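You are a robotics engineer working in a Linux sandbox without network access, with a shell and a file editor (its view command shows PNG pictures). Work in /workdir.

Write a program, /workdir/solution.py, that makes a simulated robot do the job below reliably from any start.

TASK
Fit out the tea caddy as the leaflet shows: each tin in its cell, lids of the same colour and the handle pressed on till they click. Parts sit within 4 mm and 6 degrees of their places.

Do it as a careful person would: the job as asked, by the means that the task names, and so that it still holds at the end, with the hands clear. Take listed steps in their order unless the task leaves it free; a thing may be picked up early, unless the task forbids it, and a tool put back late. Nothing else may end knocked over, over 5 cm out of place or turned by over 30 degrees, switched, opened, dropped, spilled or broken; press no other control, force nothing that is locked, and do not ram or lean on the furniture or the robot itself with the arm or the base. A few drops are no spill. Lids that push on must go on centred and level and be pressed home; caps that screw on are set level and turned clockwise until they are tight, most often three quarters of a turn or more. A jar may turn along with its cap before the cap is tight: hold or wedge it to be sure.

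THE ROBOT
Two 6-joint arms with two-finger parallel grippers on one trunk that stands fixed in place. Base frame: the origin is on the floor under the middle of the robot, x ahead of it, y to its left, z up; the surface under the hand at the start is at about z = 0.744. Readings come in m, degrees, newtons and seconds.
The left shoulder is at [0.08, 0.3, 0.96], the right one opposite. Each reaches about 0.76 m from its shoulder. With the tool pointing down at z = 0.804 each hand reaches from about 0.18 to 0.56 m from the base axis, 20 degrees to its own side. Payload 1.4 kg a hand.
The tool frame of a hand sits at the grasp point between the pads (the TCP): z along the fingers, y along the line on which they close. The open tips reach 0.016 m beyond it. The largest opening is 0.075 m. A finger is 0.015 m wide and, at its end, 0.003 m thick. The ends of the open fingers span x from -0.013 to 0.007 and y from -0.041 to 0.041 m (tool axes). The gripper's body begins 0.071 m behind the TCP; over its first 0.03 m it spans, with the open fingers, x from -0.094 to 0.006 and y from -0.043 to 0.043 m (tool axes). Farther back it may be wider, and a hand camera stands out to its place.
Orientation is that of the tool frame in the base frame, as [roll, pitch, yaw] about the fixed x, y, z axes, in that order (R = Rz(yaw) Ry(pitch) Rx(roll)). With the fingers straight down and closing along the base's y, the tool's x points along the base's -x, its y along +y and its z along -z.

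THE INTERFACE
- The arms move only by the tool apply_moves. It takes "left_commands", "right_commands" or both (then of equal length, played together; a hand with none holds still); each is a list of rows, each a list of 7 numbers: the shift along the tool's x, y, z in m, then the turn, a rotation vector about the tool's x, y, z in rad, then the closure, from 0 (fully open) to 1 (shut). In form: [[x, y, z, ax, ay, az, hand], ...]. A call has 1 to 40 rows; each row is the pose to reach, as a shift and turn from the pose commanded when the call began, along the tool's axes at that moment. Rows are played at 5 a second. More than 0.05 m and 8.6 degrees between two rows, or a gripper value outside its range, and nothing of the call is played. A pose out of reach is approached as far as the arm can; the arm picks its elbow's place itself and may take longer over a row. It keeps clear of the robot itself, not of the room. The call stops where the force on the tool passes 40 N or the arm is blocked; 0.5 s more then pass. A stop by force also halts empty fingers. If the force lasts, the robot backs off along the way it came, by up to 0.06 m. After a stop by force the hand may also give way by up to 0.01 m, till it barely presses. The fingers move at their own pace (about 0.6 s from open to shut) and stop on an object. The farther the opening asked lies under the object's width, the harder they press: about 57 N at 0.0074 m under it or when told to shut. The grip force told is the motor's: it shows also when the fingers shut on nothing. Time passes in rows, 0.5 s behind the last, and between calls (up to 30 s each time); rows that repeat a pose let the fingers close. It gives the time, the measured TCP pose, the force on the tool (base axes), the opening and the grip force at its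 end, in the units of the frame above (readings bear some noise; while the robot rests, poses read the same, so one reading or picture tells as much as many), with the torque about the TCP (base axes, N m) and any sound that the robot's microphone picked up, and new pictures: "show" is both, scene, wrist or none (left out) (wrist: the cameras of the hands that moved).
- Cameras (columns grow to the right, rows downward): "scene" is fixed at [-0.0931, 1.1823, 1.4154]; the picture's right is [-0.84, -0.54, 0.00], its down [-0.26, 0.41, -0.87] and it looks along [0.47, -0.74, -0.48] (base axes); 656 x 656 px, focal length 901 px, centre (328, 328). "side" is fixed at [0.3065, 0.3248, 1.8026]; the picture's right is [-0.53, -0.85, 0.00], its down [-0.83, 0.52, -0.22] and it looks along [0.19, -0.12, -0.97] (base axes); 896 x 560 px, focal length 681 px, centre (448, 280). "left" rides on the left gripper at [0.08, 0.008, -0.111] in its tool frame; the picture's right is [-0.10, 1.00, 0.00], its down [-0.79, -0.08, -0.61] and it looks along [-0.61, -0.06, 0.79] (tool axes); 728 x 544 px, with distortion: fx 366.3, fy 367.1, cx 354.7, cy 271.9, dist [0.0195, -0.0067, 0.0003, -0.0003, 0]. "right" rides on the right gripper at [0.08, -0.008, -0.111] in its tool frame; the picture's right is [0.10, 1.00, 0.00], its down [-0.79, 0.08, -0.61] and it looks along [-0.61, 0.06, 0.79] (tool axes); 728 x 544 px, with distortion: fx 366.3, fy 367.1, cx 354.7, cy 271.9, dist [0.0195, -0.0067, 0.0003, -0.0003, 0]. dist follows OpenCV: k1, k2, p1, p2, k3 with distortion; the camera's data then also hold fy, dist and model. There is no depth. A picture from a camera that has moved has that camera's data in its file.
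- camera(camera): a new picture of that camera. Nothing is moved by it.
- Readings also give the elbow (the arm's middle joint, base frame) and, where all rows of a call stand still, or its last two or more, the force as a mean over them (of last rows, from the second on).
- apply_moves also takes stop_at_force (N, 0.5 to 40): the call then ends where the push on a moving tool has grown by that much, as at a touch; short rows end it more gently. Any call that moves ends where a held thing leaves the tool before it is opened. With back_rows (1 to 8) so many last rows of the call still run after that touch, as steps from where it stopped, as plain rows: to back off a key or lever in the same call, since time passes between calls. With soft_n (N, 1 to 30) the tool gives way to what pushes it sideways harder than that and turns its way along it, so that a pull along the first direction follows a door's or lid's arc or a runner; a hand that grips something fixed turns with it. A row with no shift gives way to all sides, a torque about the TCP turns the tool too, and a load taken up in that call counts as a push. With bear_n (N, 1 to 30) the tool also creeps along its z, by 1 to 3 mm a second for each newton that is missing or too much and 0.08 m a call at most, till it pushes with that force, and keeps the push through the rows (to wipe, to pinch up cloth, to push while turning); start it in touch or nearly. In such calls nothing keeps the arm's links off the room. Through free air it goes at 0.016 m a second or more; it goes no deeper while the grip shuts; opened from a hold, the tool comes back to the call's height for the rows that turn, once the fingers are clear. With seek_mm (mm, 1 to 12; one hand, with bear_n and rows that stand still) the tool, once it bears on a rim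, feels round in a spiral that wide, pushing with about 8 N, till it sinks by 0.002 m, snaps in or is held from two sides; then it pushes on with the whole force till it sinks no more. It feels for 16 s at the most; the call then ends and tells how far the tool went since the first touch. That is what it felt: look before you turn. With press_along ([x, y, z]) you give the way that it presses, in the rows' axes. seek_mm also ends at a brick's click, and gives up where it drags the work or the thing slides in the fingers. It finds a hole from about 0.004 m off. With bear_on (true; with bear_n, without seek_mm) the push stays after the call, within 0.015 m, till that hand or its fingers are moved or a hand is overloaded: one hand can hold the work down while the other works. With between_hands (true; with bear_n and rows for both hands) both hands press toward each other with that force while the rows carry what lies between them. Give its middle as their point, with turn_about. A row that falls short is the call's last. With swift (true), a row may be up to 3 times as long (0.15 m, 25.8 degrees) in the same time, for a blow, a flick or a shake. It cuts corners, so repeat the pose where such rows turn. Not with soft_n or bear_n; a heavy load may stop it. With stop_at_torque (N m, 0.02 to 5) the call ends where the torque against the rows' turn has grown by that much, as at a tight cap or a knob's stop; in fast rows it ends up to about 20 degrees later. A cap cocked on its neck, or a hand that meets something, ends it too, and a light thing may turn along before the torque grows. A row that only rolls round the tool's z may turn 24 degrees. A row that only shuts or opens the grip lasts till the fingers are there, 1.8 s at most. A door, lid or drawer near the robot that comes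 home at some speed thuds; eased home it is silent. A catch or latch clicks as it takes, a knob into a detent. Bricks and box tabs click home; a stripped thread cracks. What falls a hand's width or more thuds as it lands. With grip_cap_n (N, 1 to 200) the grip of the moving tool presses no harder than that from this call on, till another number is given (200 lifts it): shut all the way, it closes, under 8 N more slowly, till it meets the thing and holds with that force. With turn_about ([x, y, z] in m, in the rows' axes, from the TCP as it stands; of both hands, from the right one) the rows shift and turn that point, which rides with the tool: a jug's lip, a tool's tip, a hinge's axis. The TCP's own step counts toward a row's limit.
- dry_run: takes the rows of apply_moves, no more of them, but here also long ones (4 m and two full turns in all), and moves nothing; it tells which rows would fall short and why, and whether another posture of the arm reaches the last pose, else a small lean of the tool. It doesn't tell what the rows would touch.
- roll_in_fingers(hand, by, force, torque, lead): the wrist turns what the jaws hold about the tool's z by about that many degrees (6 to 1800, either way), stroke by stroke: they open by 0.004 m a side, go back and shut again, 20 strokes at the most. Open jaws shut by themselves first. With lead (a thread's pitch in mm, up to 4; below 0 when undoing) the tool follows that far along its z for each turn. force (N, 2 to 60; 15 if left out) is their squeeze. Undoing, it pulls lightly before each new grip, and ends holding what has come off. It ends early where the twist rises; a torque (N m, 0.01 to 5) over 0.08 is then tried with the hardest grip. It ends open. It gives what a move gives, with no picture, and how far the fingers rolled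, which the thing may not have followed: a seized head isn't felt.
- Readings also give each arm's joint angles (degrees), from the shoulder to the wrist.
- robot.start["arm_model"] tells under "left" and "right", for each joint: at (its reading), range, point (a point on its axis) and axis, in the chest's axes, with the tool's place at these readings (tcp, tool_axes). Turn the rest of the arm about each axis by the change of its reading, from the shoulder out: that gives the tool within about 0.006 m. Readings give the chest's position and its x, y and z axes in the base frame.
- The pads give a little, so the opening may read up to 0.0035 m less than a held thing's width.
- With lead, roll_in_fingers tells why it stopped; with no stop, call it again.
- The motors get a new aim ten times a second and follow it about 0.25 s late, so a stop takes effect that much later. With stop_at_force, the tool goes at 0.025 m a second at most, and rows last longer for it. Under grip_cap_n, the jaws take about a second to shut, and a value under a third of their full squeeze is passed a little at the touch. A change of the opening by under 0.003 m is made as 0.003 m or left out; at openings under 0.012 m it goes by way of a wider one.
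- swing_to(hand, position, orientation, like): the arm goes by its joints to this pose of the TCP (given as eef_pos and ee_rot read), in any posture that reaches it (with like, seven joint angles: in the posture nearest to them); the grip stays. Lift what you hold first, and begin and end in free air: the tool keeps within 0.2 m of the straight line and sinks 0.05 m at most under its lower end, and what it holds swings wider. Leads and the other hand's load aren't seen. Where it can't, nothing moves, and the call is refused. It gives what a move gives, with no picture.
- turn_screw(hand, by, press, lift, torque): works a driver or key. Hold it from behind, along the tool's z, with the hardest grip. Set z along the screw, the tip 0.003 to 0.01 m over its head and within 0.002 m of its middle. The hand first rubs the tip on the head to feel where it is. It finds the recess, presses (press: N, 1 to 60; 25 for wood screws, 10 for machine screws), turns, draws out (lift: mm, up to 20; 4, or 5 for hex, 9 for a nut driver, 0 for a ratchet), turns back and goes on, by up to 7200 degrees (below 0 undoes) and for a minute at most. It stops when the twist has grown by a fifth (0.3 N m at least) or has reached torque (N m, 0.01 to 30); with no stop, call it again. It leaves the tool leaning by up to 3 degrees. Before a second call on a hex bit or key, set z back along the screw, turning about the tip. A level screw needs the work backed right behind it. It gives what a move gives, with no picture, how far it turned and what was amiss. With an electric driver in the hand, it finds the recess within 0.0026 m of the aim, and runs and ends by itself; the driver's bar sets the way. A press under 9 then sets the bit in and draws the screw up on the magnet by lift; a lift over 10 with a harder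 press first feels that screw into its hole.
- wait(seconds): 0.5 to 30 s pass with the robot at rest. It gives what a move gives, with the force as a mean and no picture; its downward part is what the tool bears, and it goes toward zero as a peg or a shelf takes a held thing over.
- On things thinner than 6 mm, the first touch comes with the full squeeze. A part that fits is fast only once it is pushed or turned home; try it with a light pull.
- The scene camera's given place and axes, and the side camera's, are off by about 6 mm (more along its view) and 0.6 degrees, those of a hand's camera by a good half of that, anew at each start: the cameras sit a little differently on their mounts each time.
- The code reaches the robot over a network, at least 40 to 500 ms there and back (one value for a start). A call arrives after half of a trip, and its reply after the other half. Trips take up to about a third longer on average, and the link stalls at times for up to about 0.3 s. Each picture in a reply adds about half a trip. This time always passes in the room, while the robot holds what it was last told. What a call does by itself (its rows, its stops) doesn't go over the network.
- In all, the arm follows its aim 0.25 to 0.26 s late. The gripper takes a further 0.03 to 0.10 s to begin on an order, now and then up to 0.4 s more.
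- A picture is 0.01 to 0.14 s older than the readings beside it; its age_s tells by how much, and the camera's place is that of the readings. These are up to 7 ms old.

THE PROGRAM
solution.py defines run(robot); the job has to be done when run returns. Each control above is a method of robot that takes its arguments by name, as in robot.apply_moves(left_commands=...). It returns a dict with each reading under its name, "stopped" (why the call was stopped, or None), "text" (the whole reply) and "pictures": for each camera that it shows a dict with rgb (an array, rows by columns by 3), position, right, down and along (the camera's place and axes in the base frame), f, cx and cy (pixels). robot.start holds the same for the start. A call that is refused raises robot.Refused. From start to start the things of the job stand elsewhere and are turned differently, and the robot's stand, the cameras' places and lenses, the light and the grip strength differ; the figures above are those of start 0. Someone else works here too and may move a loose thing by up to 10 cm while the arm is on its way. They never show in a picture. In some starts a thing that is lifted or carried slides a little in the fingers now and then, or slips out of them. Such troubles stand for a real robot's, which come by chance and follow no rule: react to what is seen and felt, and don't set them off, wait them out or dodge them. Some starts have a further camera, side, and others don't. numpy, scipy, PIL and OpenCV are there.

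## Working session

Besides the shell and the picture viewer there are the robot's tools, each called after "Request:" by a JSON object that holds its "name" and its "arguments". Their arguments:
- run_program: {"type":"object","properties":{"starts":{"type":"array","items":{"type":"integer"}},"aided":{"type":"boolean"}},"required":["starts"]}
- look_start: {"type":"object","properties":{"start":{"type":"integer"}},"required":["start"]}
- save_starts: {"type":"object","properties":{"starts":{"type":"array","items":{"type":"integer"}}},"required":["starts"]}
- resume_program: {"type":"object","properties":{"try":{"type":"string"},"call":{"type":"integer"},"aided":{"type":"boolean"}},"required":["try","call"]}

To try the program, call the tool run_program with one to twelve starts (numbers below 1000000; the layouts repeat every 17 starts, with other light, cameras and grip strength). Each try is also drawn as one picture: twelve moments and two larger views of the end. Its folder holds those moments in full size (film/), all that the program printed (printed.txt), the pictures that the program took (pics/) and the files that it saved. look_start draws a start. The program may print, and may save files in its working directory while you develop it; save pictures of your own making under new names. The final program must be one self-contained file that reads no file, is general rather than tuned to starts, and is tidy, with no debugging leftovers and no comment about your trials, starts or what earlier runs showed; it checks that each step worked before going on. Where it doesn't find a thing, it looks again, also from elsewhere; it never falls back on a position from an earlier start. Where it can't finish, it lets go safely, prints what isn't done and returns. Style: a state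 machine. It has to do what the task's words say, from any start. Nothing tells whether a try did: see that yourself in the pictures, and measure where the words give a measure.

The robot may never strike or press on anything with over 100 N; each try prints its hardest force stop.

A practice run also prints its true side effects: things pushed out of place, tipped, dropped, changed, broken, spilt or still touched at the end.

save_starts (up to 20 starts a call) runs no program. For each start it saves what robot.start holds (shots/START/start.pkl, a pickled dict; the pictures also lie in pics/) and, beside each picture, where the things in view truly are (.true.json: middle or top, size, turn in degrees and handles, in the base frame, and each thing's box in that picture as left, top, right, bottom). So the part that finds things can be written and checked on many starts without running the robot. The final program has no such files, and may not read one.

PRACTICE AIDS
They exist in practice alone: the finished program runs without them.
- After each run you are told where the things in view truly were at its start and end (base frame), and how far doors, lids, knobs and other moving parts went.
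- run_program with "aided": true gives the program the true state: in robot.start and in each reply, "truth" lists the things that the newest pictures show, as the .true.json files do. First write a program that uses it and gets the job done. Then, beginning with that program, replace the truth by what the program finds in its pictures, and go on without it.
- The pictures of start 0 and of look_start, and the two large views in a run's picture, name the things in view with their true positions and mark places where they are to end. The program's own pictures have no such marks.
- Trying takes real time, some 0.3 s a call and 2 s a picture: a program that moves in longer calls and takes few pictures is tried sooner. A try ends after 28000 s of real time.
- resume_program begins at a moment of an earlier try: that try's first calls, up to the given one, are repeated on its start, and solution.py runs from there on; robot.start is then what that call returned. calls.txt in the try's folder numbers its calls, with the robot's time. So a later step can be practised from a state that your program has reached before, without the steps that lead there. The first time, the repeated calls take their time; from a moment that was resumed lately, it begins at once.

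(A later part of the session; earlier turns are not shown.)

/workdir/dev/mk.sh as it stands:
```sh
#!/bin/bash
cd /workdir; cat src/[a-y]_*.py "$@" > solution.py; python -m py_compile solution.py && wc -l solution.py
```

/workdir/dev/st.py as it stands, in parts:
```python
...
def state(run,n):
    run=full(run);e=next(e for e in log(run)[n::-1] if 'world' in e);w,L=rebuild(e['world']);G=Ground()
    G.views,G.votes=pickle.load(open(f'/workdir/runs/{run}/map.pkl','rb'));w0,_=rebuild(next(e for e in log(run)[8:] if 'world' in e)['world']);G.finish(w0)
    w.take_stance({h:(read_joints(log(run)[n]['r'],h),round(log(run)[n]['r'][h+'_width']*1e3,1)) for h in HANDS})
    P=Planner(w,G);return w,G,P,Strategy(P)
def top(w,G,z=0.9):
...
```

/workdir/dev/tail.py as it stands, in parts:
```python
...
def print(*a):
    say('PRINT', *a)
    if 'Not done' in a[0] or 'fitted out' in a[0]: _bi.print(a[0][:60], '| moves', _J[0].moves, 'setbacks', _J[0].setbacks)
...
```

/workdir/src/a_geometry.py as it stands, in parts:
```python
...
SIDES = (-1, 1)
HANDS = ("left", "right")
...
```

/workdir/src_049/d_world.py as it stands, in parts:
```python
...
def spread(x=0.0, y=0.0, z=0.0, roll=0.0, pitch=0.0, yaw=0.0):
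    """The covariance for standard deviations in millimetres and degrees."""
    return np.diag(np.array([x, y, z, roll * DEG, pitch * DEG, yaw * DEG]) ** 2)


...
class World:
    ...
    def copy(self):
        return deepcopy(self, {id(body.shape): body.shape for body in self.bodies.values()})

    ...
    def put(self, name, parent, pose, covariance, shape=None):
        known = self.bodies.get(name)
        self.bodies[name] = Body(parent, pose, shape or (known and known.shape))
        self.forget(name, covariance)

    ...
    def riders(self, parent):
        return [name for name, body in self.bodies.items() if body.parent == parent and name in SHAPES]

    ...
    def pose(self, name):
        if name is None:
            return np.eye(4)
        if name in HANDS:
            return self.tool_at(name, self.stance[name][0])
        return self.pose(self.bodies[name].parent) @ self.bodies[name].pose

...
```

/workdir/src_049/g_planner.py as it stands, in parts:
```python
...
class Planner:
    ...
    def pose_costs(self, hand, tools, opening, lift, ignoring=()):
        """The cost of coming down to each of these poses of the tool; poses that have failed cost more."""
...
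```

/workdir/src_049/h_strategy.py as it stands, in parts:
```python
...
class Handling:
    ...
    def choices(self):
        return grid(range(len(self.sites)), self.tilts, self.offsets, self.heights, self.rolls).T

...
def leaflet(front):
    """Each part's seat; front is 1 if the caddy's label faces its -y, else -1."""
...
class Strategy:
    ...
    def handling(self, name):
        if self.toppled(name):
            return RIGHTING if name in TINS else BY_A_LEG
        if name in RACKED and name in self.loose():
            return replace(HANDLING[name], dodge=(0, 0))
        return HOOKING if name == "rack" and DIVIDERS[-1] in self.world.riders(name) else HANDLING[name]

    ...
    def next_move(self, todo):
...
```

```bash
cd /workdir; cat src/e_lookout.py; ls runs/049_start1018/pics | tail -80 | grep png | tr '\n' ' '
```

```text
# ---------------------------------------------------------------- finding things

MOUNT_DOUBT, FIXED_CAMERA_DOUBT = spread(2.5, 2.5, 3, 0.35, 0.35, 0.35), spread(6, 6, 10, 0.6, 0.6, 0.6)
TABLE_HEIGHT, TABLE_DOUBT = 742.0, spread(z=8)
SLOT_PLAY, SEATED = spread(0.7, 0.4, 0.1, 1.2, 0.05, 0.3), spread(0, 0, 0.3, 0.3, 0.3, 0.3)
NUDGE, SLIP = spread(4, 4, yaw=2.5), spread(4, 0.2, 4, 0.5, 6, 0.5)
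END_ON = adjoint(shift(z=TIN_HEIGHT)) @ spread(pitch=20) @ adjoint(shift(z=TIN_HEIGHT)).T
TUMBLE = adjoint(shift(z=GRIP_HEIGHT)) @ spread(4, 4, 4, 5, 3, 3) @ adjoint(shift(z=GRIP_HEIGHT)).T
ROCKING = spread(1, 1, roll=5)
RACK_TURNED = shift(y=-39.7) @ turn("z", np.pi)
ON_TABLE = ("caddy", "rack", *LIDS, *TINS)


def painted(picture, shape, poses, up=(0, 0, 1)):
    """For poses before the camera: which paint spots face it, have their colour, and have that colour around them."""
    tests = []
    for colour, spots in shape.paint.items():
        facing = shape.distance(spots + 4 * unit(inv(poses)[..., None, :3, 3] - spots)) > 1.9
        around = spots + 25 * unit((spots - shape.spots.mean(0)) * (1 - np.abs(up)))
        tests.append([facing, *(picture.has_colour(colour, picture.project(carry(poses, points)))
                                for points in (spots, around))])
    return np.concatenate(tests, -1)


class Lookout:
    """Keeps the world in step with the pictures, and finds the things that are new or have moved."""

    def __init__(self, world):
        self.world = world
        self.sightings = dict.fromkeys(SHAPES, 0)
        self.label_votes = 0.0
        world.put("table", None, shift(z=TABLE_HEIGHT), TABLE_DOUBT)

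    def study(self, picture, wanted=()):
        """Takes in a picture and returns the things seen in it, but for those in the hands."""
        world = self.world
        self.calibrate(picture)
        seen, doubted = self.confirm(picture, [name for name in SHAPES if name in world.bodies
                                               and world.bodies[name].parent not in HANDS])
        if len(doubted) > max(2, len(seen)) and picture.hand:
            world.loosen(picture.hand + " offset", np.diag((0.4 * OFFSET_DOUBT) ** 2))
        more, doubted = self.confirm(picture, doubted)
        seen += more
        if "rack" in seen and sum((part in doubted) - (part in seen) for part in world.riders("rack")) > 0:
            self.check_rack(picture)
        for name in SHAPES:
            if picture.hand and doubted.get(name, 1) < 0.45:
                self.sightings[name] = 0
            loose = world.bodies[name].parent == "table" if name in world.bodies else name in ON_TABLE
            if loose and name not in seen and (name in doubted or name in wanted or not self.sightings[name]):
                seen += [name] * self.search(picture, name, name in wanted)
        if "caddy" in seen:
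            self.read_label(picture)
        return seen

    def calibrate(self, picture):
        world, hand = self.world, picture.hand
        if picture.camera not in world.bodies:
            if hand:
                mount = inv(forward(hand, world.stance[hand][0])) @ picture.told_pose
                world.put(picture.camera, hand, mount, MOUNT_DOUBT)
            else:
                world.put(picture.camera, None, picture.told_pose, FIXED_CAMERA_DOUBT)
        if hand:
            match = world.match(picture, hand + " gripper")
            if match.score > 0.65 and match.surprise < 30:
                world.absorb(picture, hand + " gripper", match)

    def paint(self, picture, name, match, trust):
        """The share of the paint in sight that has its colour; with little in sight, the trust counts."""
        facing, coloured, _ = painted(picture, SHAPES[name], match.pose)
        spots = carry(self.world.pose(picture.camera) @ match.pose, SHAPES[name].spots)
        facing &= self.world.in_sight(picture, spots, name) & (SHAPES[name].distance(SHAPES[name].spots) < 1)
        return ((facing & coloured).sum() + 4 * trust) / (facing.sum() + 4)

    def confirm(self, picture, names):
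        """The things seen where expected, and the scores of those that fit badly although in plain view.

        A plate that is seen edge-on tells little of its pose, and a tin that is seen end-on nothing of its lean.
        """
        world, seen, doubted = self.world, [], {}
        for name in names:
            body, match, moved = world.bodies[name], world.match(picture, name), False
            held, edge_on = body.parent in HANDS, name in RACKED and body.parent == picture.hand
            end_on = held and name in TINS and norm(world.relation(name, picture.camera)[0][:2, 3]) < 40
            mishap = SLIP * (not edge_on) if held else level(body.pose, NUDGE) * (body.parent == "table")
            mishap += ROCKING * ((name, body.parent) == ("handle", "rack"))
            in_view = match.share > 0.4 or match.extent > 60
            if mishap.any() and in_view and (match.score < 0.55 or match.surprise > 25):
                wider = world.match(picture, name, mishap)
                gain = wider.score - match.score - 0.005 * (wider.surprise - match.surprise)
                if gain > 0.1 and wider.score > (0.55 if held else 0.65):
                    match, moved = wider, True
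            sure = held or name == "handle" and match.score > 0.58
            plausible = match.score and match.surprise < 30 and (sure or self.paint(picture, name, match, 1) > 0.35)
            enough = 0.45 if (held or lean(body.pose) > 1) and match.share > 0.6 else 0.58
            if plausible and match.score > enough and (match.share > 0.25 or match.extent > 35):
                if moved:
                    world.loosen(name, mishap)
                    for hand in {picture.hand, body.parent} & set(HANDS):
                        world.loosen(hand + " play", np.diag((3 * PLAY_DOUBT) ** 2))
                world.absorb(picture, name, match, 4 * SLIP * edge_on + END_ON * end_on)
                self.sightings[name] += 1
                seen.append(name)
            elif match.share > 0.6:
                doubted[name] = match.score * plausible
        return seen, doubted

    def candidates(self, picture, name, rest):
        """Free places on the table at which the picture has the colours of the thing, if it rests so."""
        shape, camera = SHAPES[name], self.world.relation("table", picture.camera)[0]
        colour, spots = next(iter(shape.paint.items()))
        pixels = grid(*(range(0, size, 3) for size in picture.size))
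        pixels = pixels[picture.has_colour(colour, pixels)]
        if len(pixels) < 8:
            return []
        rays = rotate(camera, picture.rays(RANDOM.permutation(pixels)[:400]))
        rays = rays[rays[:, 2] < -0.1]
        places = camera[:3, 3] + rays * (carry(rest, spots)[:, 2].mean() - camera[2, 3]) / rays[:, 2:]
        others = [other for other in self.world.riders("table")
                  if other != name and self.sightings[other] > 1 and (name, other) != ("handle", "rack")]
        on_table = carry(self.world.pose("table"), places * (1, 1, 0) + (0, 0, 3))
        places = places[self.world.clearance(on_table, others, 9) > 5]
        turning = 0 if shape.rings and not lean(rest) else 1 / shape.radius
        places[:, 2] = RANDOM.uniform(-np.pi, np.pi, len(places)) * shape.radius
        for width in shape.radius * np.array([0.3, 0.15, 0.08, 0.04, 0]):
            if not len(places):
                return []
            poses = shift(*places[:, :2].T) @ turn("z", places[:, 2] * turning) @ rest
            facing, coloured, around = painted(picture, shape, inv(camera) @ poses, rest[2, :3])
            scores, kept = (facing & coloured).sum(1) / (facing.sum(1) + 2) - 0.7 * around.mean(1), []
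            while len(kept) < 4 and scores.max() > (0.15 if width else 0.4):
                kept.append(scores.argmax())
                scores[norm((places - places[kept[-1]]) * (1, 1, turning > 0), axis=1) < shape.radius] = 0
            places = np.repeat(places[kept], 50, 0)
            places += width * RANDOM.normal(size=places.shape) * (np.arange(len(places)) % 50 > 0)[:, None]
        return list(poses[kept])

    def try_pose(self, picture, name, pose):
        """How well a thing and what it bears fit the picture near a pose, that pose made good, and the match."""
        trial = self.world.copy()
        self.place(trial, name, pose, spread(5, 5, yaw=10 if lean(pose) > 0.1 else 4 * (not SHAPES[name].rings)))
        match = trial.match(picture, name)
        if not match.score or match.share < 0.55 and match.extent < 90 or self.paint(picture, name, match, 0) < 0.55:
            return 0, pose, match
        trial.absorb(picture, name, match)
        if not -8 < carry(trial.bodies[name].pose, np.vstack(SHAPES[name].solids))[:, 2].min() < RACK_TOP + 8:
            return 0, pose, match
        riders = [trial.match(picture, part) for part in trial.riders(name) if match.score > 0.6]
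        score = np.mean([match.score, *(rider.score + 0.08 for rider in riders if rider.share > 0.4)])
        return min(score, match.score), trial.bodies[name].pose, match

    def search(self, picture, name, fallen):
        poses = self.candidates(picture, name, np.eye(4))
        if name == "caddy" and name in self.world.bodies:
            poses = [pose @ turn("z", np.pi * (pose[:3, 0] @ self.world.pose(name)[:3, 0] < 0)) for pose in poses]
        if name == "rack":
            poses += [pose @ RACK_TURNED for pose in poses]
        for rest in LYING.get(name, []) * fallen:
            poses += [pose @ inv(rest) @ turn("z", yaw * DEG) @ rest for pose in self.candidates(picture, name, rest)
                      for yaw in range(0, 360, 90 if name in TINS else 180)]
        for keep in (2, 1):
            fits = sorted((self.try_pose(picture, name, pose) for pose in poses), key=lambda fit: -fit[0])
            poses = [pose for score, pose, _ in fits[:keep] if score > 0.4]
        if not poses or fits[0][0] < (0.58 if name == "handle" else 0.52 if lean(poses[0]) > 0.1 else 0.66):
            return False
        has_heading = lean(poses[0]) > 0.1 or not SHAPES[name].rings
        self.place(self.world, name, poses[0], spread(60, 60, yaw=30 * has_heading))
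        self.world.absorb(picture, name, fits[0][2])
        self.sightings[name] = 1
        return True

    @staticmethod
    def place(world, name, pose, covariance):
        world.put(name, "table", pose, level(pose, covariance) + TUMBLE * (name == "handle"), SHAPES[name])
        for part, slot in RACKED.items():
            if name == "rack" and part not in world.bodies:
                world.put(part, name, shift(0, slot, RACK_FLOOR), SLOT_PLAY, SHAPES[part])

    def check_rack(self, picture):
        """The rack's plate looks the same either way round; what stands in it tells which way it is."""
        pose = self.world.bodies["rack"].pose
        present, turned = (self.try_pose(picture, "rack", each) for each in (pose, pose @ RACK_TURNED))
        if turned[0] > max(present[0] + 0.08, 0.66):
            self.place(self.world, "rack", pose @ RACK_TURNED, NUDGE)
            self.world.absorb(picture, "rack", turned[2])

    def read_label(self, picture):
        """Votes on whether the leaf label is on the wall that is taken for the caddy's front."""
        for side in SIDES:
            spots = LABEL * (1, side, 1)
            if self.world.in_sight(picture, carry(self.world.pose("caddy"), spots)).all():
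                pixels = picture.project(carry(self.world.relation(picture.camera, "caddy")[0], spots))
                if np.linalg.svd(pixels - pixels.mean(0))[1][1] > 10:
                    self.label_votes += side * (0.6 - picture.has_colour("wood", pixels).mean())


class Ground:
    """A map that tells bare table from its edge and from things that aren't part of the job."""
    STEP, CORNER, SIZE = 10, np.array([0, -900]), (110, 180)

    def __init__(self):
        self.cells = self.CORNER + self.STEP * grid(*map(range, self.SIZE))
        self.views, self.votes = np.zeros((2, len(self.cells)))
        self.reaches, self.risks, self.heights = np.zeros((3, *self.SIZE))

    def study(self, world, picture):
        points = carry(world.pose("table"), np.c_[self.cells, np.ones(len(self.cells))])
        gap = world.clearance(points, [name for name in ON_TABLE if name in world.bodies], 80)
        seen = world.in_sight(picture, points)
        known = seen & (gap > 15) & (gap < 60)
        if known.sum() > 100:
            pixels = picture.project(carry(inv(world.pose(picture.camera)), points))
            red, green, blue = np.log(picture.read(cv2.blur(picture.rgb, (3, 3)), pixels[None])[0] + 3.0).T
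            blueness, redness, brightness = (v - np.median(v[known]) for v in (blue - green, red - green, green))
            bare = (blueness > -0.09) & (blueness < 0.2) & (np.abs(redness) < 0.15) & (brightness > -0.6)
            self.views += seen | (gap < 10)
            self.votes += (seen & bare) | (gap < 10)

    def finish(self, world):
        """Draws the maps. The work area is the bare table among the things; all else may rise steeply from it."""
        corners = [carry(world.pose(name), SHAPES[name].solids[0]) for name in ON_TABLE if name in world.bodies]
        planes = ConvexHull(np.vstack([*corners, *SHOULDER.values()])[:, :2]).equations
        among = (self.cells @ planes[:, :2].T + planes[:, 2] < 20).all(1).reshape(self.SIZE)
        far = np.all([norm(self.cells - SHOULDER[hand][:2], axis=1) > 380 for hand in HANDS], 0).reshape(self.SIZE)
        bare = ((self.votes > 0.35 * self.views) & (self.votes > 1)).reshape(self.SIZE)
        bare = cv2.medianBlur(bare.astype(np.uint8), 3)
        taken = (bare == 0) & (np.maximum.accumulate(bare) & (self.views > 1).reshape(self.SIZE) | far & ~among)
        taken = cv2.morphologyEx(taken, cv2.MORPH_OPEN, np.ones((3, 3)))
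        self.reaches, beyond = (self.STEP * cv2.distanceTransform(area, cv2.DIST_L2, 3)
                                for area in (bare & among, 1 - (bare & among)))
        self.risks = np.where(bare, 0.3 * ~among, 1)
        self.heights = cv2.dilate(taken, np.ones((7, 7))) * np.minimum(40 * taken + 1.6 * beyond, 270)

    def at(self, image, points):
        cell = np.clip(np.round((points[..., :2] - self.CORNER) / self.STEP), 0, np.subtract(self.SIZE, 1))
        return image[tuple(np.moveaxis(cell.astype(int), -1, 0))]

    def room(self, points):
        """How far the bare table reaches around each point."""
        return self.at(self.reaches, points)

    def risk(self, points):
        """How likely it is that there is no bare table at each point."""
        return self.at(self.risks, points)

    def clutter(self, points):
        """The likely height of whatever else stands at each point."""
        return self.at(self.heights, points)
414_left.png 414_right.png 417_left.png 424_left.png 430_left.png 432_left.png 438_left.png 438_right.png 441_left.png 448_left.png 452_left.png 454_left.png 460_left.png 460_right.png 463_left.png 475_left.png 475_right.png 475_scene.png 478_left.png 489_left.png 489_right.png 492_left.png 503_left.png 503_right.png 506_left.png 518_left.png 518_right.png 521_left.png 527_left.png 531_left.png 534_left.png 539_left.png 541_left.png 543_left.png 545_left.png 551_left.png 551_right.png 553_left.png 553_right.png 553_scene.png 
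```

```bash
cd /workdir; dev/mk.sh dev/tail.py; cat dev/st.py dev/rv.py dev/lg.sh dev/ed.py
```

```text
2509 solution.py
"""helpers: strategy/planner from a logged world; top view drawing"""
import sys; sys.path.insert(0,'/workdir/dev')
from rv import *
def state(run,n):
    run=full(run);e=next(e for e in log(run)[n::-1] if 'world' in e);w,L=rebuild(e['world']);G=Ground()
    G.views,G.votes=pickle.load(open(f'/workdir/runs/{run}/map.pkl','rb'));w0,_=rebuild(next(e for e in log(run)[8:] if 'world' in e)['world']);G.finish(w0)
    w.take_stance({h:(read_joints(log(run)[n]['r'],h),round(log(run)[n]['r'][h+'_width']*1e3,1)) for h in HANDS})
    P=Planner(w,G);return w,G,P,Strategy(P)
def top(w,G,z=0.9):
    im=np.full((int(700*z),int(1100*z),3),255,np.uint8);px=lambda p:np.c_[(550-p[:,1])*z,(900-p[:,0])*z].astype(np.int32)
    for c,r,h in zip(px(G.cells),G.reaches.ravel(),G.heights.ravel()):
        if r or h: cv2.circle(im,tuple(c),4,(200,200,255) if h else (225,225,225),-1)
    col=dict(green=(0,160,0),red=(0,0,220),yellow=(0,200,220),blue=(220,80,0),orange=(0,130,255),purple=(160,0,160))
    for n in SHAPES:
        if n in w.bodies:
            pts=px(carry(w.pose(n),np.vstack(SHAPES[n].solids)));cv2.drawContours(im,[cv2.convexHull(pts)],0,col.get(n.split()[0],(0,0,0)),-1 if 'tin' in n else 2)
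    return im
"""rv.py run:call:cam ...  overlay after re-studying the picture from the saved state (suffix :0 = before, :n = no overlay)"""
import sys; sys.path.insert(0,'/workdir/dev')
from lib import *
import functools
@functools.lru_cache(None)
def log(run): return pickle.load(open(f'/workdir/runs/{run}/log.pkl','rb'))
def rebuild(s):
    w=World(s['stance']);sh={n:b.shape for n,b in w.bodies.items()}
    w.bodies={n:Body(p,T.copy(),SHAPES.get(n) or sh.get(n)) for n,(p,T) in s['bodies'].items()}
    w.spans=dict(s['spans']);w.values=deepcopy(s['values']);w.covariance=s['cov'].astype(float).copy();w.slack=deepcopy(s['slack'])
    for h in HANDS: k=w.spans[h+' sag'].start; w.covariance[k,k]=w.covariance[k,k] or SAG_DOUBT[0]**2
    L=Lookout(World(s['stance']));L.world=w;L.sightings={n:int(n in w.bodies) for n in SHAPES};return w,L
def picture(run,n,c):
    d=dict(log(run)[n]['r']['pictures'][c]);k=sum(c in e['r']['pictures'] for e in log(run)[:n]);d['rgb']=cv2.imread(sorted(glob.glob(f'/workdir/runs/{run}/pics/*_{c}.png'),key=lambda f:int(f.split('/')[-1].split('_')[0]))[k])[:,:,::-1];return Picture(c,d)
CAM={'l':'left','r':'right','s':'scene','t':'side'}
def full(run): a,b=run.split('_');return '%03d_start%s'%(int(a),b.replace('start',''))
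if __name__=='__main__':
    ims=[]
    for a in sys.argv[1:]:
        run,n,c,*o=a.split(':');run=full(run);n=next(e['n'] for e in log(run)[int(n):] if 'world' in e and CAM[c] in e['r']['pictures']);p=picture(run,n,CAM[c]);w,L=rebuild(log(run)[n]['world'])
        out=[]
        for k in SHAPES:
            if k in w.bodies:
                m=w.match(p,k)
                if m.score and (not SHAPES[k].rings or w.bodies[k].parent!='table' or m.score<.6): out.append('%s %.2f/%.2f/%.0f/%.1f'%(''.join(x[:2] for x in k.split()),m.score,m.share,m.surprise,L.paint(p,k,m,1)))
        print(a,'; '.join(out).replace('0.','.'))
        if not o: L.study(p)
        im=overlay(w,p,['x'] if o==['n'] else None)
        if p.hand: im=im[::-1,::-1].copy()
        cv2.putText(im,a,(5,20),0,.6,(0,0,255),2);ims.append(im)
    cv2.imwrite('/workdir/v/a.png',mont(ims,2 if len(ims)>1 else 1,728,544) if len(ims)<5 else mont(ims,3,546,408))
#!/bin/bash
# lg.sh run from to : compact log between call numbers
awk -v a=$2 -v b=$3 '{n=substr($1,2)+0; if (n>=a && n<=b) print}' /workdir/runs/$1/log.txt | sed -E 's/^\[([0-9]+) [0-9]+\]/\1/; s/ +/ /g; s/\[ /[/g; s/ \]/]/g; s/-0\.([] ])/0\1/g; s/\.([] ])/\1/g; s/([[ -])0\./\1./g' | cut -c1-${4:-170}
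def sub(path, a, b):
    path=path if path.startswith('/') else '/workdir/'+path
    s=open(path).read(); assert s.count(a)==1,(path,a,s.count(a)); open(path,'w').write(s.replace(a,b))
def between(path, a, b, new):
    """replace from the start of a up to the start of b"""
    path=path if path.startswith('/') else '/workdir/'+path
    s=open(path).read(); assert s.count(a)==1,(path,a,s.count(a)); i=s.index(a); j=s.index(b,i+1) if b else len(s); open(path,'w').write(s[:i]+new+s[j:])
A,B,C,D,E,F,G,H,J=['src/%s.py'%n for n in 'a_geometry b_shapes c_picture d_world e_lookout f_arms g_planner h_strategy j_job'.split()]
```

```bash
cd /workdir; cat > dev/mo.py <<'E'
"""mo.py run name... : montage of raw pictures"""
import sys,cv2,numpy as np
run=sys.argv[1];ims=[]
for n in sys.argv[2:]:
    im=cv2.imread(f'/workdir/runs/{run}/pics/{n}.png')
    if 'left' in n or 'right' in n: im=im[::-1,::-1].copy()
    im=cv2.resize(im,(546,408) if len(sys.argv)>6 else (728,544));cv2.putText(im,n,(5,20),0,.6,(0,0,255),2);ims.append(im)
c=3 if len(ims)>4 else min(2,len(ims))
while len(ims)%c: ims.append(0*ims[0])
cv2.imwrite('/workdir/v/a.png',np.vstack([np.hstack(ims[i:i+c]) for i in range(0,len(ims),c)]))
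E
python dev/mo.py 049_start1018 518_left 521_left 527_left 541_left 551_left 551_right; ls runs/049_start1018/pics | grep scene.png | tr '\n' ' '
```

```text
000_scene.png 475_scene.png 553_scene.png 
```

View /workdir/v/a.png

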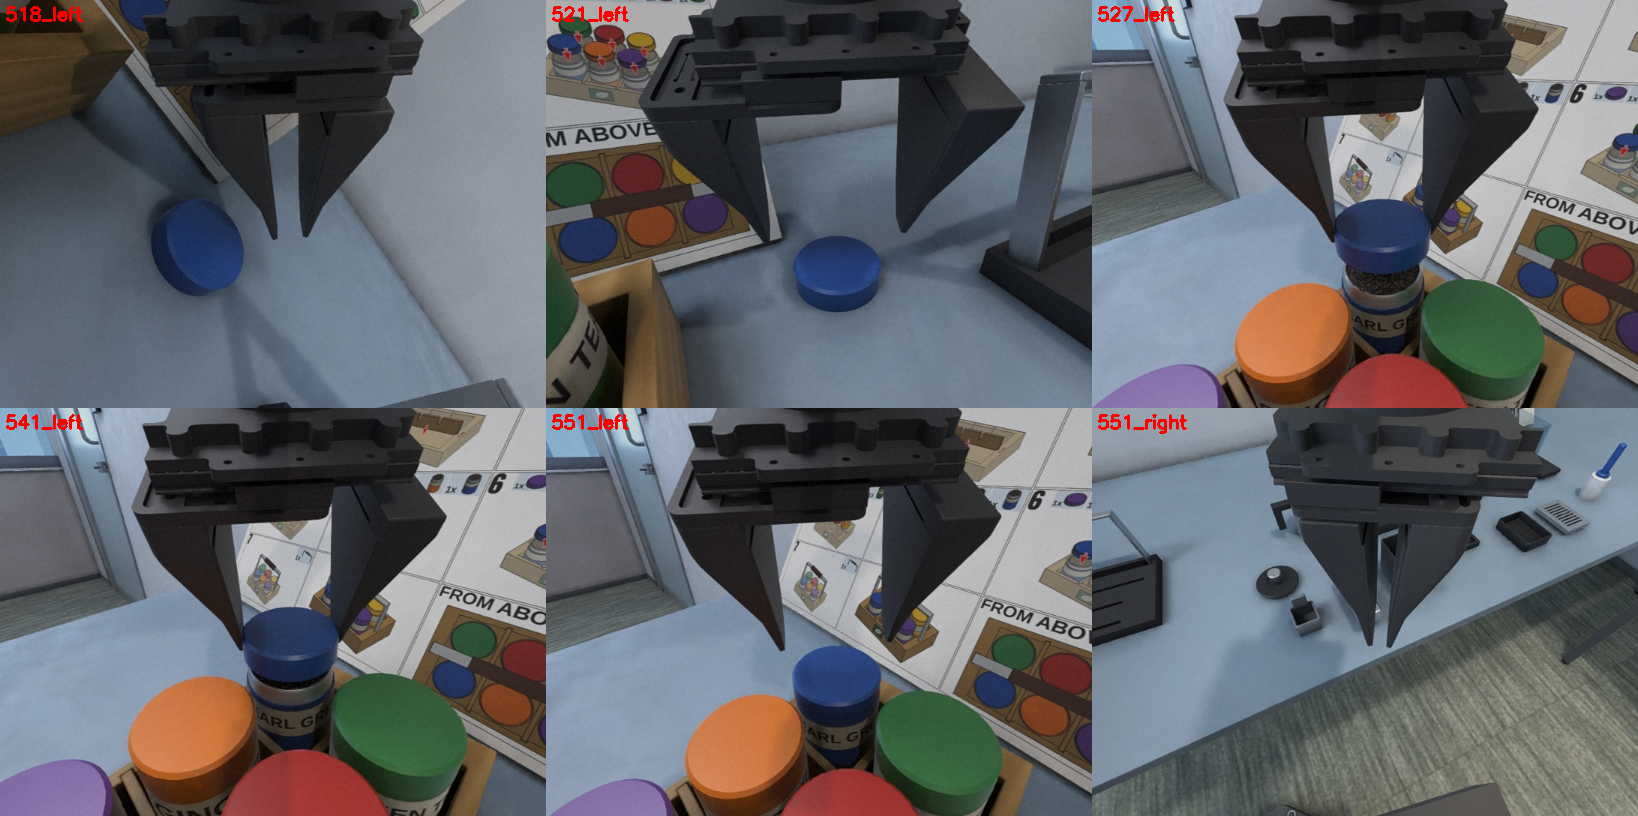

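Request:
{"name": "run_program", "arguments": {"starts": [1018,1019,1013], "aided": true}}

```text
start 1018: the program ran to its end; ended at 1125 s after 486 calls; force stops 0; side effects: none; picture: runs/050_start1018/film.png
truly, at the start (base frame, m): tea caddy middle [0.497, 0.373, 0.768], turned -166.0 degrees; long divider middle [0.56, 0.047, 0.77], turned -82.0 degrees; short divider middle [0.481, 0.035, 0.77], turned -82.0 degrees; short divider middle [0.521, 0.041, 0.77], turned -82.0 degrees; green tea tin middle [0.549, 0.588, 0.782], turned 95.0 degrees; red tea tin middle [0.4, 0.49, 0.782], turned -101.0 degrees; yellow tea tin middle [0.387, 0.573, 0.782], turned 119.0 degrees; blue tea tin middle [0.332, 0.36, 0.782], turned 70.0 degrees; orange tea tin middle [0.224, 0.401, 0.782], turned 72.0 degrees; purple tea tin middle [0.283, 0.537, 0.782], turned 71.0 degrees; green tin lid middle [0.429, 0.22, 0.753], turned -84.0 degrees; red tin lid middle [0.207, 0.497, 0.753], turned -156.0 degrees; yellow tin lid middle [0.408, -0.087, 0.753], turned 102.0 degrees; blue tin lid middle [0.655, 0.142, 0.753], turned 21.0 degrees; orange tin lid middle [0.326, -0.012, 0.753], turned 89.0 degrees; purple tin lid middle [0.351, 0.112, 0.753], turned 144.0 degrees
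truly, at the end (base frame, m): tea caddy middle [0.495, 0.372, 0.768], turned -167.0 degrees; long divider middle [0.495, 0.372, 0.771], turned 14.0 degrees; short divider middle [0.523, 0.38, 0.771], turned -77.0 degrees; short divider middle [0.466, 0.366, 0.771], turned 103.0 degrees; green tea tin middle [0.557, 0.357, 0.788], turned 58.0 degrees; red tea tin middle [0.499, 0.344, 0.788], turned 166.0 degrees; yellow tea tin middle [0.443, 0.331, 0.788], turned -167.0 degrees; blue tea tin middle [0.543, 0.416, 0.788], turned -116.0 degrees; orange tea tin middle [0.486, 0.402, 0.788], turned 146.0 degrees; purple tea tin middle [0.429, 0.387, 0.788], turned 14.0 degrees; green tin lid middle [0.557, 0.357, 0.821], turned -140.0 degrees; red tin lid middle [0.499, 0.344, 0.821], turned 108.0 degrees; yellow tin lid middle [0.443, 0.331, 0.821], turned 125.0 degrees; blue tin lid middle [0.543, 0.416, 0.821], turned 95.0 degrees; orange tin lid middle [0.486, 0.402, 0.821], turned -78.0 degrees; purple tin lid middle [0.429, 0.387, 0.821], turned -53.0 degrees
The caddy is fitted out. | moves 19 setbacks 0

start 1019: the program ran to its end; ended at 1082 s after 492 calls; force stops 0; side effects: none; picture: runs/050_start1019/film.png
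truly, at the start (base frame, m): tea caddy middle [0.529, 0.007, 0.766], turned 89.0 degrees; long divider middle [0.507, -0.235, 0.768], turned -100.0 degrees; short divider middle [0.429, -0.221, 0.768], turned -100.0 degrees; short divider middle [0.468, -0.228, 0.768], turned -100.0 degrees; green tea tin middle [0.632, 0.293, 0.779], turned -26.0 degrees; red tea tin middle [0.442, 0.346, 0.779], turned 94.0 degrees; yellow tea tin middle [0.459, 0.265, 0.779], turned -13.0 degrees; blue tea tin middle [0.758, 0.318, 0.779], turned -97.0 degrees; orange tea tin middle [0.659, 0.008, 0.779], turned -160.0 degrees; purple tea tin middle [0.718, 0.12, 0.779], turned -73.0 degrees; green tin lid middle [0.367, -0.124, 0.751], turned 75.0 degrees; red tin lid middle [0.466, 0.177, 0.751], turned 157.0 degrees; yellow tin lid middle [0.665, -0.11, 0.751], turned 134.0 degrees; blue tin lid middle [0.317, -0.224, 0.751], turned 169.0 degrees; orange tin lid middle [0.389, -0.385, 0.751], turned -58.0 degrees; purple tin lid middle [0.409, 0.094, 0.751], turned 13.0 degrees
truly, at the end (base frame, m): tea caddy middle [0.517, 0.002, 0.766], turned 90.0 degrees; long divider middle [0.516, 0.002, 0.769], turned -90.0 degrees; short divider middle [0.516, -0.027, 0.769], turned 180.0 degrees; short divider middle [0.516, 0.031, 0.769], turned 180.0 degrees; green tea tin middle [0.485, -0.055, 0.785], turned -94.0 degrees; red tea tin middle [0.485, 0.004, 0.785], turned 25.0 degrees; yellow tea tin middle [0.486, 0.059, 0.785], turned -14.0 degrees; blue tea tin middle [0.545, -0.058, 0.785], turned -85.0 degrees; orange tea tin middle [0.545, 0.001, 0.785], turned 170.0 degrees; purple tea tin middle [0.544, 0.063, 0.785], turned -54.0 degrees; green tin lid middle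 [0.485, -0.055, 0.819], turned 96.0 degrees; red tin lid middle [0.485, 0.004, 0.819], turned 118.0 degrees; yellow tin lid middle [0.486, 0.059, 0.819], turned 125.0 degrees; blue tin lid middle [0.545, -0.058, 0.819], turned 117.0 degrees; orange tin lid middle [0.545, 0.001, 0.819], turned 52.0 degrees; purple tin lid middle [0.544, 0.063, 0.819], turned -7.0 degrees
The caddy is fitted out. | moves 18 setbacks 0

start 1013: the program ran to its end; ended at 1688 s after 704 calls; force stops 0; side effects: none; picture: runs/050_start1013/film.png
truly, at the start (base frame, m): tea caddy middle [0.528, 0.063, 0.757], turned -105.0 degrees; long divider middle [0.509, -0.201, 0.759], turned -101.0 degrees; short divider middle [0.43, -0.186, 0.759], turned -101.0 degrees; short divider middle [0.47, -0.194, 0.759], turned -101.0 degrees; green tea tin middle [0.431, 0.468, 0.77], turned 131.0 degrees; red tea tin middle [0.692, 0.175, 0.77], turned 7.0 degrees; yellow tea tin middle [0.483, 0.326, 0.77], turned 153.0 degrees; blue tea tin middle [0.655, 0.018, 0.77], turned 108.0 degrees; orange tea tin middle [0.62, 0.415, 0.77], turned 3.0 degrees; purple tea tin middle [0.41, 0.147, 0.77], turned 46.0 degrees; green tin lid middle [0.378, -0.039, 0.742], turned 5.0 degrees; red tin lid middle [0.307, 0.146, 0.742], turned 164.0 degrees; yellow tin lid middle [0.379, -0.348, 0.742], turned -146.0 degrees; blue tin lid middle [0.731, -0.193, 0.742], turned -36.0 degrees; orange tin lid middle [0.276, -0.165, 0.742], turned -81.0 degrees; purple tin lid middle [0.393, 0.328, 0.742], turned -61.0 degrees
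truly, at the end (base frame, m): tea caddy middle [0.499, 0.033, 0.757], turned -92.0 degrees; long divider middle [0.499, 0.033, 0.76], turned -92.0 degrees; short divider middle [0.497, 0.004, 0.76], turned 178.0 degrees; short divider middle [0.5, 0.063, 0.76], turned 178.0 degrees; green tea tin middle [0.528, 0.093, 0.776], turned 61.0 degrees; red tea tin middle [0.526, 0.035, 0.776], turned -65.0 degrees; yellow tea tin middle [0.524, -0.027, 0.776], turned 89.0 degrees; blue tea tin middle [0.473, 0.094, 0.776], turned 136.0 degrees; orange tea tin middle [0.468, 0.035, 0.776], turned 23.0 degrees; purple tea tin middle [0.465, -0.022, 0.776], turned -54.0 degrees; green tin lid middle [0.528, 0.093, 0.81], turned -27.0 degrees; red tin lid middle [0.526, 0.035, 0.81], turned 83.0 degrees; yellow tin lid middle [0.524, -0.027, 0.81], turned -88.0 degrees; blue tin lid middle [0.473, 0.094, 0.81], turned -16.0 degrees; orange tin lid middle [0.468, 0.035, 0.81], turned 117.0 degrees; purple tin lid middle [0.465, -0.022, 0.81], turned -114.0 degrees
The caddy is fitted out. | moves 19 setbacks 0
```

```bash
cd /workdir; for s in 1018 1013; do grep -E "MOVE|PRINT" runs/050_start$s/log.txt | cut -c1-150; echo; done; cat dev/plan.py dev/jit.py
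```

```text
[8 19] == MOVE long divider left -> caddy cost 3.4 tilt 21 from [560.  47.] to [497. 374.]
[43 114] == MOVE first short divider left -> caddy cost 2.0 tilt 20 from [520.  41.] to [467. 366.]
[86 221] == MOVE second short divider left -> caddy cost 1.6 tilt 10 from [475.  35.] to [525. 381.]
[125 315] == MOVE green tin left -> caddy cost 1.0 tilt 32 from [549. 592.] to [560. 360.]
[151 374] == MOVE red tin left -> caddy cost 0.3 tilt 2 from [400. 492.] to [502. 345.]
[157 396] == MOVE red tin left -> caddy cost 0.3 tilt 2 from [308. 474.] to [502. 345.]
[187 454] == MOVE yellow tin left -> caddy cost 0.3 tilt 2 from [386. 576.] to [444. 331.]
[210 501] == MOVE blue tin left -> caddy cost 0.5 tilt 10 from [330. 362.] to [545. 417.]
[240 567] == MOVE orange tin left -> caddy cost 2.7 tilt 16 from [222. 402.] to [487. 403.]
[266 618] == MOVE purple tin left -> caddy cost 1.3 tilt 20 from [281. 540.] to [430. 389.]
[294 673] == MOVE green lid left -> green tin cost 3.0 tilt 14 from [428. 221.] to [556. 358.]
[316 720] == MOVE red lid left -> red tin cost 2.8 tilt 4 from [205. 499.] to [499. 344.]
[340 772] == MOVE orange lid left -> orange tin cost 2.7 tilt 1 from [324. -11.] to [486. 403.]
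[364 831] == MOVE yellow lid left -> yellow tin cost 3.0 tilt 14 from [407. -87.] to [443. 332.]
[385 880] == MOVE purple lid left -> purple tin cost 2.9 tilt 4 from [349. 113.] to [428. 388.]
[407 933] == MOVE handle left -> table cost 2.6 tilt 45 from [592.  54.] to [380.  30.]
[424 973] == MOVE blue lid left -> blue tin cost 3.8 tilt 34 from [654. 146.] to [542. 419.]
[456 1046] == MOVE handle left -> caddy cost 0.2 tilt 10 from [380.  30.] to [494. 376.]
[486 1124] PRINT The caddy is fitted out.

[8 20] == MOVE caddy right -> table cost 0.4 tilt 20 from [528.  60.] to [508.  40.]
[26 67] == MOVE long divider right -> caddy cost 4.7 tilt 31 from [ 508. -207.] to [510.  36.]
[178 452] == MOVE first short divider right -> caddy cost 2.3 tilt 30 from [ 472. -195.] to [510.  66.]
[287 716] == MOVE second short divider right -> caddy cost 2.0 tilt 15 from [ 425. -191.] to [507.   3.]
[330 822] == MOVE green tin left -> caddy cost 0.5 tilt 10 from [434. 467.] to [536.  88.]
[360 890] == MOVE red tin left -> caddy cost 1.6 tilt 44 from [698. 175.] to [535.  30.]
[388 954] == MOVE yellow tin left -> caddy cost 1.0 tilt 32 from [487. 326.] to [533. -29.]
[412 1006] == MOVE blue tin left -> caddy cost 2.9 tilt 62 from [662.  17.] to [478.  92.]
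[444 1078] == MOVE orange tin left -> caddy cost 1.3 tilt 32 from [625. 415.] to [476.  32.]
[470 1137] == MOVE purple tin left -> caddy cost 0.8 tilt 10 from [417. 144.] to [475. -28.]
[495 1194] == MOVE green lid left -> green tin cost 3.0 tilt 19 from [386. -43.] to [537.  89.]
[520 1251] == MOVE red lid left -> red tin cost 3.2 tilt 24 from [314. 142.] to [535.  31.]
[551 1324] == MOVE yellow lid right -> yellow tin cost 3.1 tilt 19 from [ 388. -353.] to [532. -28.]
[579 1388] == MOVE blue lid right -> blue tin cost 4.4 tilt 49 from [ 741. -197.] to [483.  91.]
[609 1459] == MOVE orange lid left -> orange tin cost 2.8 tilt 6 from [ 283. -170.] to [475.  32.]
[635 1522] == MOVE purple lid left -> purple tin cost 3.0 tilt 19 from [399. 325.] to [474. -27.]
[657 1573] == MOVE handle right -> caddy cost 1.4 tilt 35 from [ 546. -216.] to [506.  30.]
[704 1688] PRINT The caddy is fitted out.

"""strategy alone, moves applied by teleport"""
import sys; sys.path.insert(0,'/workdir/dev')
from lib import *
import os
def setup(i):
    w=World({h:(REST[h],8) for h in HANDS});L=Lookout(w);G=Ground()
    th=util.things(i);z=np.mean([t['foot_top_z'][0] for t in th if ' tin' in t['name']])*1e3
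    w.put('table',None,shift(z=z),spread())
    for t in th:
        n={'tea caddy':'caddy','long divider':'rack'}.get(t['name']) or (t['name'].split()[0]+(' lid' if 'lid' in t['name'] else ' tin'))
        if n in ON_TABLE: L.place(w,n,shift(*np.array(t['centre'][:2])*1e3)@turn('z',t['yaw']*DEG*(n in('caddy','rack'))),spread())
    f='/workdir/maps/%d.pkl'%i
    if os.path.exists(f): G.views,G.votes=pickle.load(open(f,'rb'))
    else:
        G.views+=5;G.votes+=5*(G.cells[:,0]>min(w.pose(n)[0,3] for n in w.riders('table'))-45)
    G.finish(w);return w,G
def sh(n): return ''.join(x[:1] if i==0 else x[0].upper() for i,x in enumerate(n.split()))
def plan(i):
    w,G=setup(i);S=Strategy(Planner(w,G));todo=[n for s in STEPS for n in s];out=[];t0=time.time()
    if any(n not in w.bodies for n in ON_TABLE): return '%d incomplete truth'%i
    home=w.bodies['rack'].pose
    while len(out)<45:
        m=S.next_move(todo) if todo else S.restoring('rack',home)
        if not m:
            if not todo:
                if norm((w.bodies['rack'].pose-home)[:3,3])>40: out.append('FAIL-restore')
                break
            n=todo.pop(0);out.append('FAIL-'+sh(n));w.put(n,S.seats[n].parent,S.seats[n].pose,spread());continue
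        d=norm((m.seat.pose-w.bodies[m.name].pose)[:2,3]);tilt=np.arccos(-m.grip[2,2])/DEG
        if m.handling is globals().get('TOWING'):
            t=m.seat.parent;p=w.pose(t)[:3,3];u=unit((p-SHOULDER[m.hand])*(1,1,0));out.append('[TOW %s %s%.0f x%.0f (%.1f)]'%(sh(t),m.hand[0],tilt,(m.hold@shift(*PAD_POINT))[0,3],m.cost))
            w.bodies[t].pose=shift(*u*(EASY_REACH-5-from_shoulder(m.hand,p)))@w.bodies[t].pose;continue
        if m.seat.parent=='table': out.append('[%s %s%.0f d%.0f]'%(m.name if ' ' not in m.name else sh(m.name)+'~'*m.handling.slides+'^'*(m.handling is NIPPING),m.hand[0],tilt,d))
        else: out.append('%s:%s%.0f(%.0f)'%(sh(m.name),m.hand[0],tilt,m.cost) if m.cost>5 else '.');todo.remove(m.name)
        w.put(m.name,m.seat.parent,m.seat.pose if not SHAPES[m.name].rings else shift(*m.seat.pose[:3,3]),spread())
    return '%d %.0fs '%(i,time.time()-t0)+' '.join(out).replace(' .','.')
if __name__=='__main__':
    from multiprocessing import Pool
    with Pool(2) as p:
        for r in p.imap(plan,[int(a) for a in sys.argv[1:]]): print(r,flush=True)
"""planner on jittered stands, one loose thing shifted"""
import sys,traceback; sys.path.insert(0,'/workdir/dev')
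import plan as PL
from plan import *
V=[0,1,69,2,36,70,3,4,5,22,6,23,7,8,42,9,43,10,27,28,12,29,13,30,14,15,16]
base=PL.setup
def setup(k):
    rng=np.random.default_rng(k);w,G=base(V[k%len(V)])
    T=shift(450,0)@shift(rng.uniform(-30,12),rng.uniform(-30,30))@turn('z',rng.uniform(-3,3)*DEG)@shift(-450,0)
    for n in w.riders('table'): w.bodies[n].pose=T@w.bodies[n].pose
    src=carry(inv(T),np.c_[G.cells,0*G.views]);G.views,G.votes=(G.at(x.reshape(G.SIZE),src) for x in (G.views,G.votes));G.finish(w)
    n=rng.choice([x for x in TINS+LIDS if x in w.bodies])
    for _ in range(100):
        p=shift(*unit(rng.normal(size=2))*rng.uniform(40,100))@w.bodies[n].pose;f=feet(n,w.pose('table')@p)
        if w.clearance(f,[o for o in w.riders('table') if o!=n],60).min()>40 and G.room(f).min()>20 and min(norm((p[:3,3]-SHOULDER[h])[:2]) for h in HANDS)<680: w.bodies[n].pose=p;break
    return w,G
PL.setup=setup
def go(k):
    try: return 'v%d '%V[k%len(V)]+sys.modules['plan'].plan(k)
    except Exception: return 'v%d %d FAIL crash '%(V[k%len(V)],k)+traceback.format_exc()[-400:]
if __name__=='__main__':
    from multiprocessing import Pool
    with Pool(int(os.environ.get('NP',2))) as p:
        for r in p.imap(go,[int(a) for a in sys.argv[1:]]): print(r,flush=True)
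```

```bash
cd /workdir/dev; export OMP_NUM_THREADS=1; cat lib.py | head -20; cat > t.py <<'E'
from st import *
w,G,P,S=state('50_1018',407)
front=min(SIDES, key=lambda f: norm((leaflet(f)['green tin'].pose - w.bodies['green tin'].pose)[:3, 3]));S.seats=leaflet(front)
w.put('blue lid','blue tin',S.seats['blue lid'].pose,spread())
S.arranged=True
print(w.riders('table'),w.riders('rack'))
m=S.next_move(['handle']);print(m and (m.name,m.hand,m.seat.parent,m.cost))
hd=S.handling('handle')
for hand in HANDS:
    tk=P.pose_costs(hand,w.pose('handle')@hd.takes,hd.opening,hd.lift).min(0)
    gv=P.pose_costs(hand,w.pose('caddy')@S.seats['handle'].pose@hd.grips,hd.parting,hd.lift,{'handle'}).min(0)
    print(hand,'take',{int(t):round(float(tk[hd.choices[1]==t].min()),1) for t in hd.tilts})
    print(hand,'give',{int(t):round(float(gv[hd.choices[1]==t].min()),1) for t in hd.tilts})
cv2.imwrite('/workdir/v/a.png',top(w,G))
E
python t.py
```

```text
import glob,sys,pickle,time
sys.path.insert(0,'/workdir/dev')
import util
from util import things,mont
for _f in sorted(glob.glob('/workdir/%s/[a-y]_*.py'%__import__('os').environ.get('SRC','src'))): exec(compile(open(_f).read(),_f,'exec'))
np.set_printoptions(precision=2,suppress=True,linewidth=200)
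def stance_of(r): return {h:(read_joints(r,h),r[h+'_width']*1e3) for h in HANDS}
def load(path,tags=None):
    out=[];truth={}
    for k,(tag,qc,r) in enumerate(pickle.load(open(path+'/log.pkl','rb'))):
        for t in r.get('truth') or []: truth.setdefault((t['name'],) if 'short' not in t['name'] else (t['name'],tuple(np.round(t['centre'],2))),t)
        if tags and tag not in tags or 'left_width' not in r: continue
        for c,d in (r.get('pictures') or {}).items():
            if 1:
                p=Picture(c,d);p.stance=stance_of(r);p.tag=tag;p.k=k;out.append(p)
    return out,list(truth.values())
def new_world(pics):
    w=World(pics[0].stance)
    for h in HANDS:
        p=next((p for p in pics if p.camera==h+' camera'),None)
['caddy', 'rack'] ['handle']
('handle', 'left', 'caddy', np.float64(1.9036693206727078))
left take {-30: 4.3, -25: 4.8, -20: inf, -15: inf, -10: inf, -5: inf, 0: inf, 5: inf, 10: inf, 15: inf, 20: inf, 25: inf, 30: inf, 35: 5.0, 40: 0.7, 45: 0.6, 50: 0.7}
left give {-30: inf, -25: inf, -20: inf, -15: inf, -10: inf, -5: inf, 0: 0.5, 5: 0.0, 10: 0.0, 15: 0.0, 20: 0.0, 25: 0.0, 30: 0.0, 35: 0.0, 40: 0.0, 45: 0.0, 50: 0.0}
right take {-30: inf, -25: inf, -20: inf, -15: inf, -10: inf, -5: inf, 0: inf, 5: inf, 10: inf, 15: inf, 20: inf, 25: inf, 30: inf, 35: inf, 40: inf, 45: inf, 50: inf}
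right give {-30: inf, -25: inf, -20: inf, -15: inf, -10: inf, -5: inf, 0: inf, 5: inf, 10: inf, 15: inf, 20: inf, 25: inf, 30: inf, 35: inf, 40: inf, 45: inf, 50: inf}
```

```bash
cd /workdir; ls runs/049_start1018/pics | grep png | sed 's/_left.png/l/; s/_right.png/r/; s/_scene.png/s/; s/_side.png/t/' | tr '\n' ' '; echo; head -c 900 runs/049_start1018/pics/518_left.json; echo; head -3 runs/049_start1018/calls.txt; python dev/mo.py 049_start1018 460_left 463_left 475_left 475_scene 478_left 489_left 492_left 503_left 506_left
```

```text
000l 000r 000s 000t 003l 003r 005l 005r 008l 008r 010l 010r 016l 029l 029r 035l 035r 043l 043r 051l 051r 054l 054r 056l 056r 059l 059r 061l 061r 067l 067r 072l 087l 087r 099l 099r 104l 104r 108l 108r 110l 110r 112l 112r 115l 115r 117l 117r 119l 119r 125l 125r 130l 139l 139r 142l 142r 147l 147r 149l 149r 155l 155r 157l 157r 159l 159r 161l 161r 163l 163r 169l 169r 173l 180l 186l 188l 190l 192l 198l 198r 201l 209l 212l 214l 216l 219l 224l 224r 227l 235l 237l 239l 241l 243l 246l 248l 253l 253r 256l 264l 270l 274l 276l 278l 280l 285l 285r 289l 298l 301l 305l 307l 309l 311l 313l 319l 319r 322l 328l 330l 332l 335l 337l 342l 342r 345l 353l 356l 358l 360l 366l 366r 369l 378l 381l 384l 386l 393l 393r 396l 403l 406l 408l 414l 414r 417l 424l 430l 432l 438l 438r 441l 448l 452l 454l 460l 460r 463l 475l 475r 475s 478l 489l 489r 492l 503l 503r 506l 518l 518r 521l 527l 531l 534l 539l 541l 543l 545l 551l 551r 553l 553r 553s 
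{"position": [0.5151, 0.2509, 0.8625], "right": [-0.3417, 0.5484, -0.7633], "down": [0.335, 0.8299, 0.4462], "along": [0.878, -0.1032, -0.4672], "f": 366.3, "cx": 354.7, "cy": 271.9, "fy": 367.1, "dist": [0.0195, -0.0067, 0.0003, -0.0003, 0], "model": "radial", "age_s": 0.023}
1 6.1 s apply_moves
2 6.9 s apply_moves
3 10.2 s apply_moves
```

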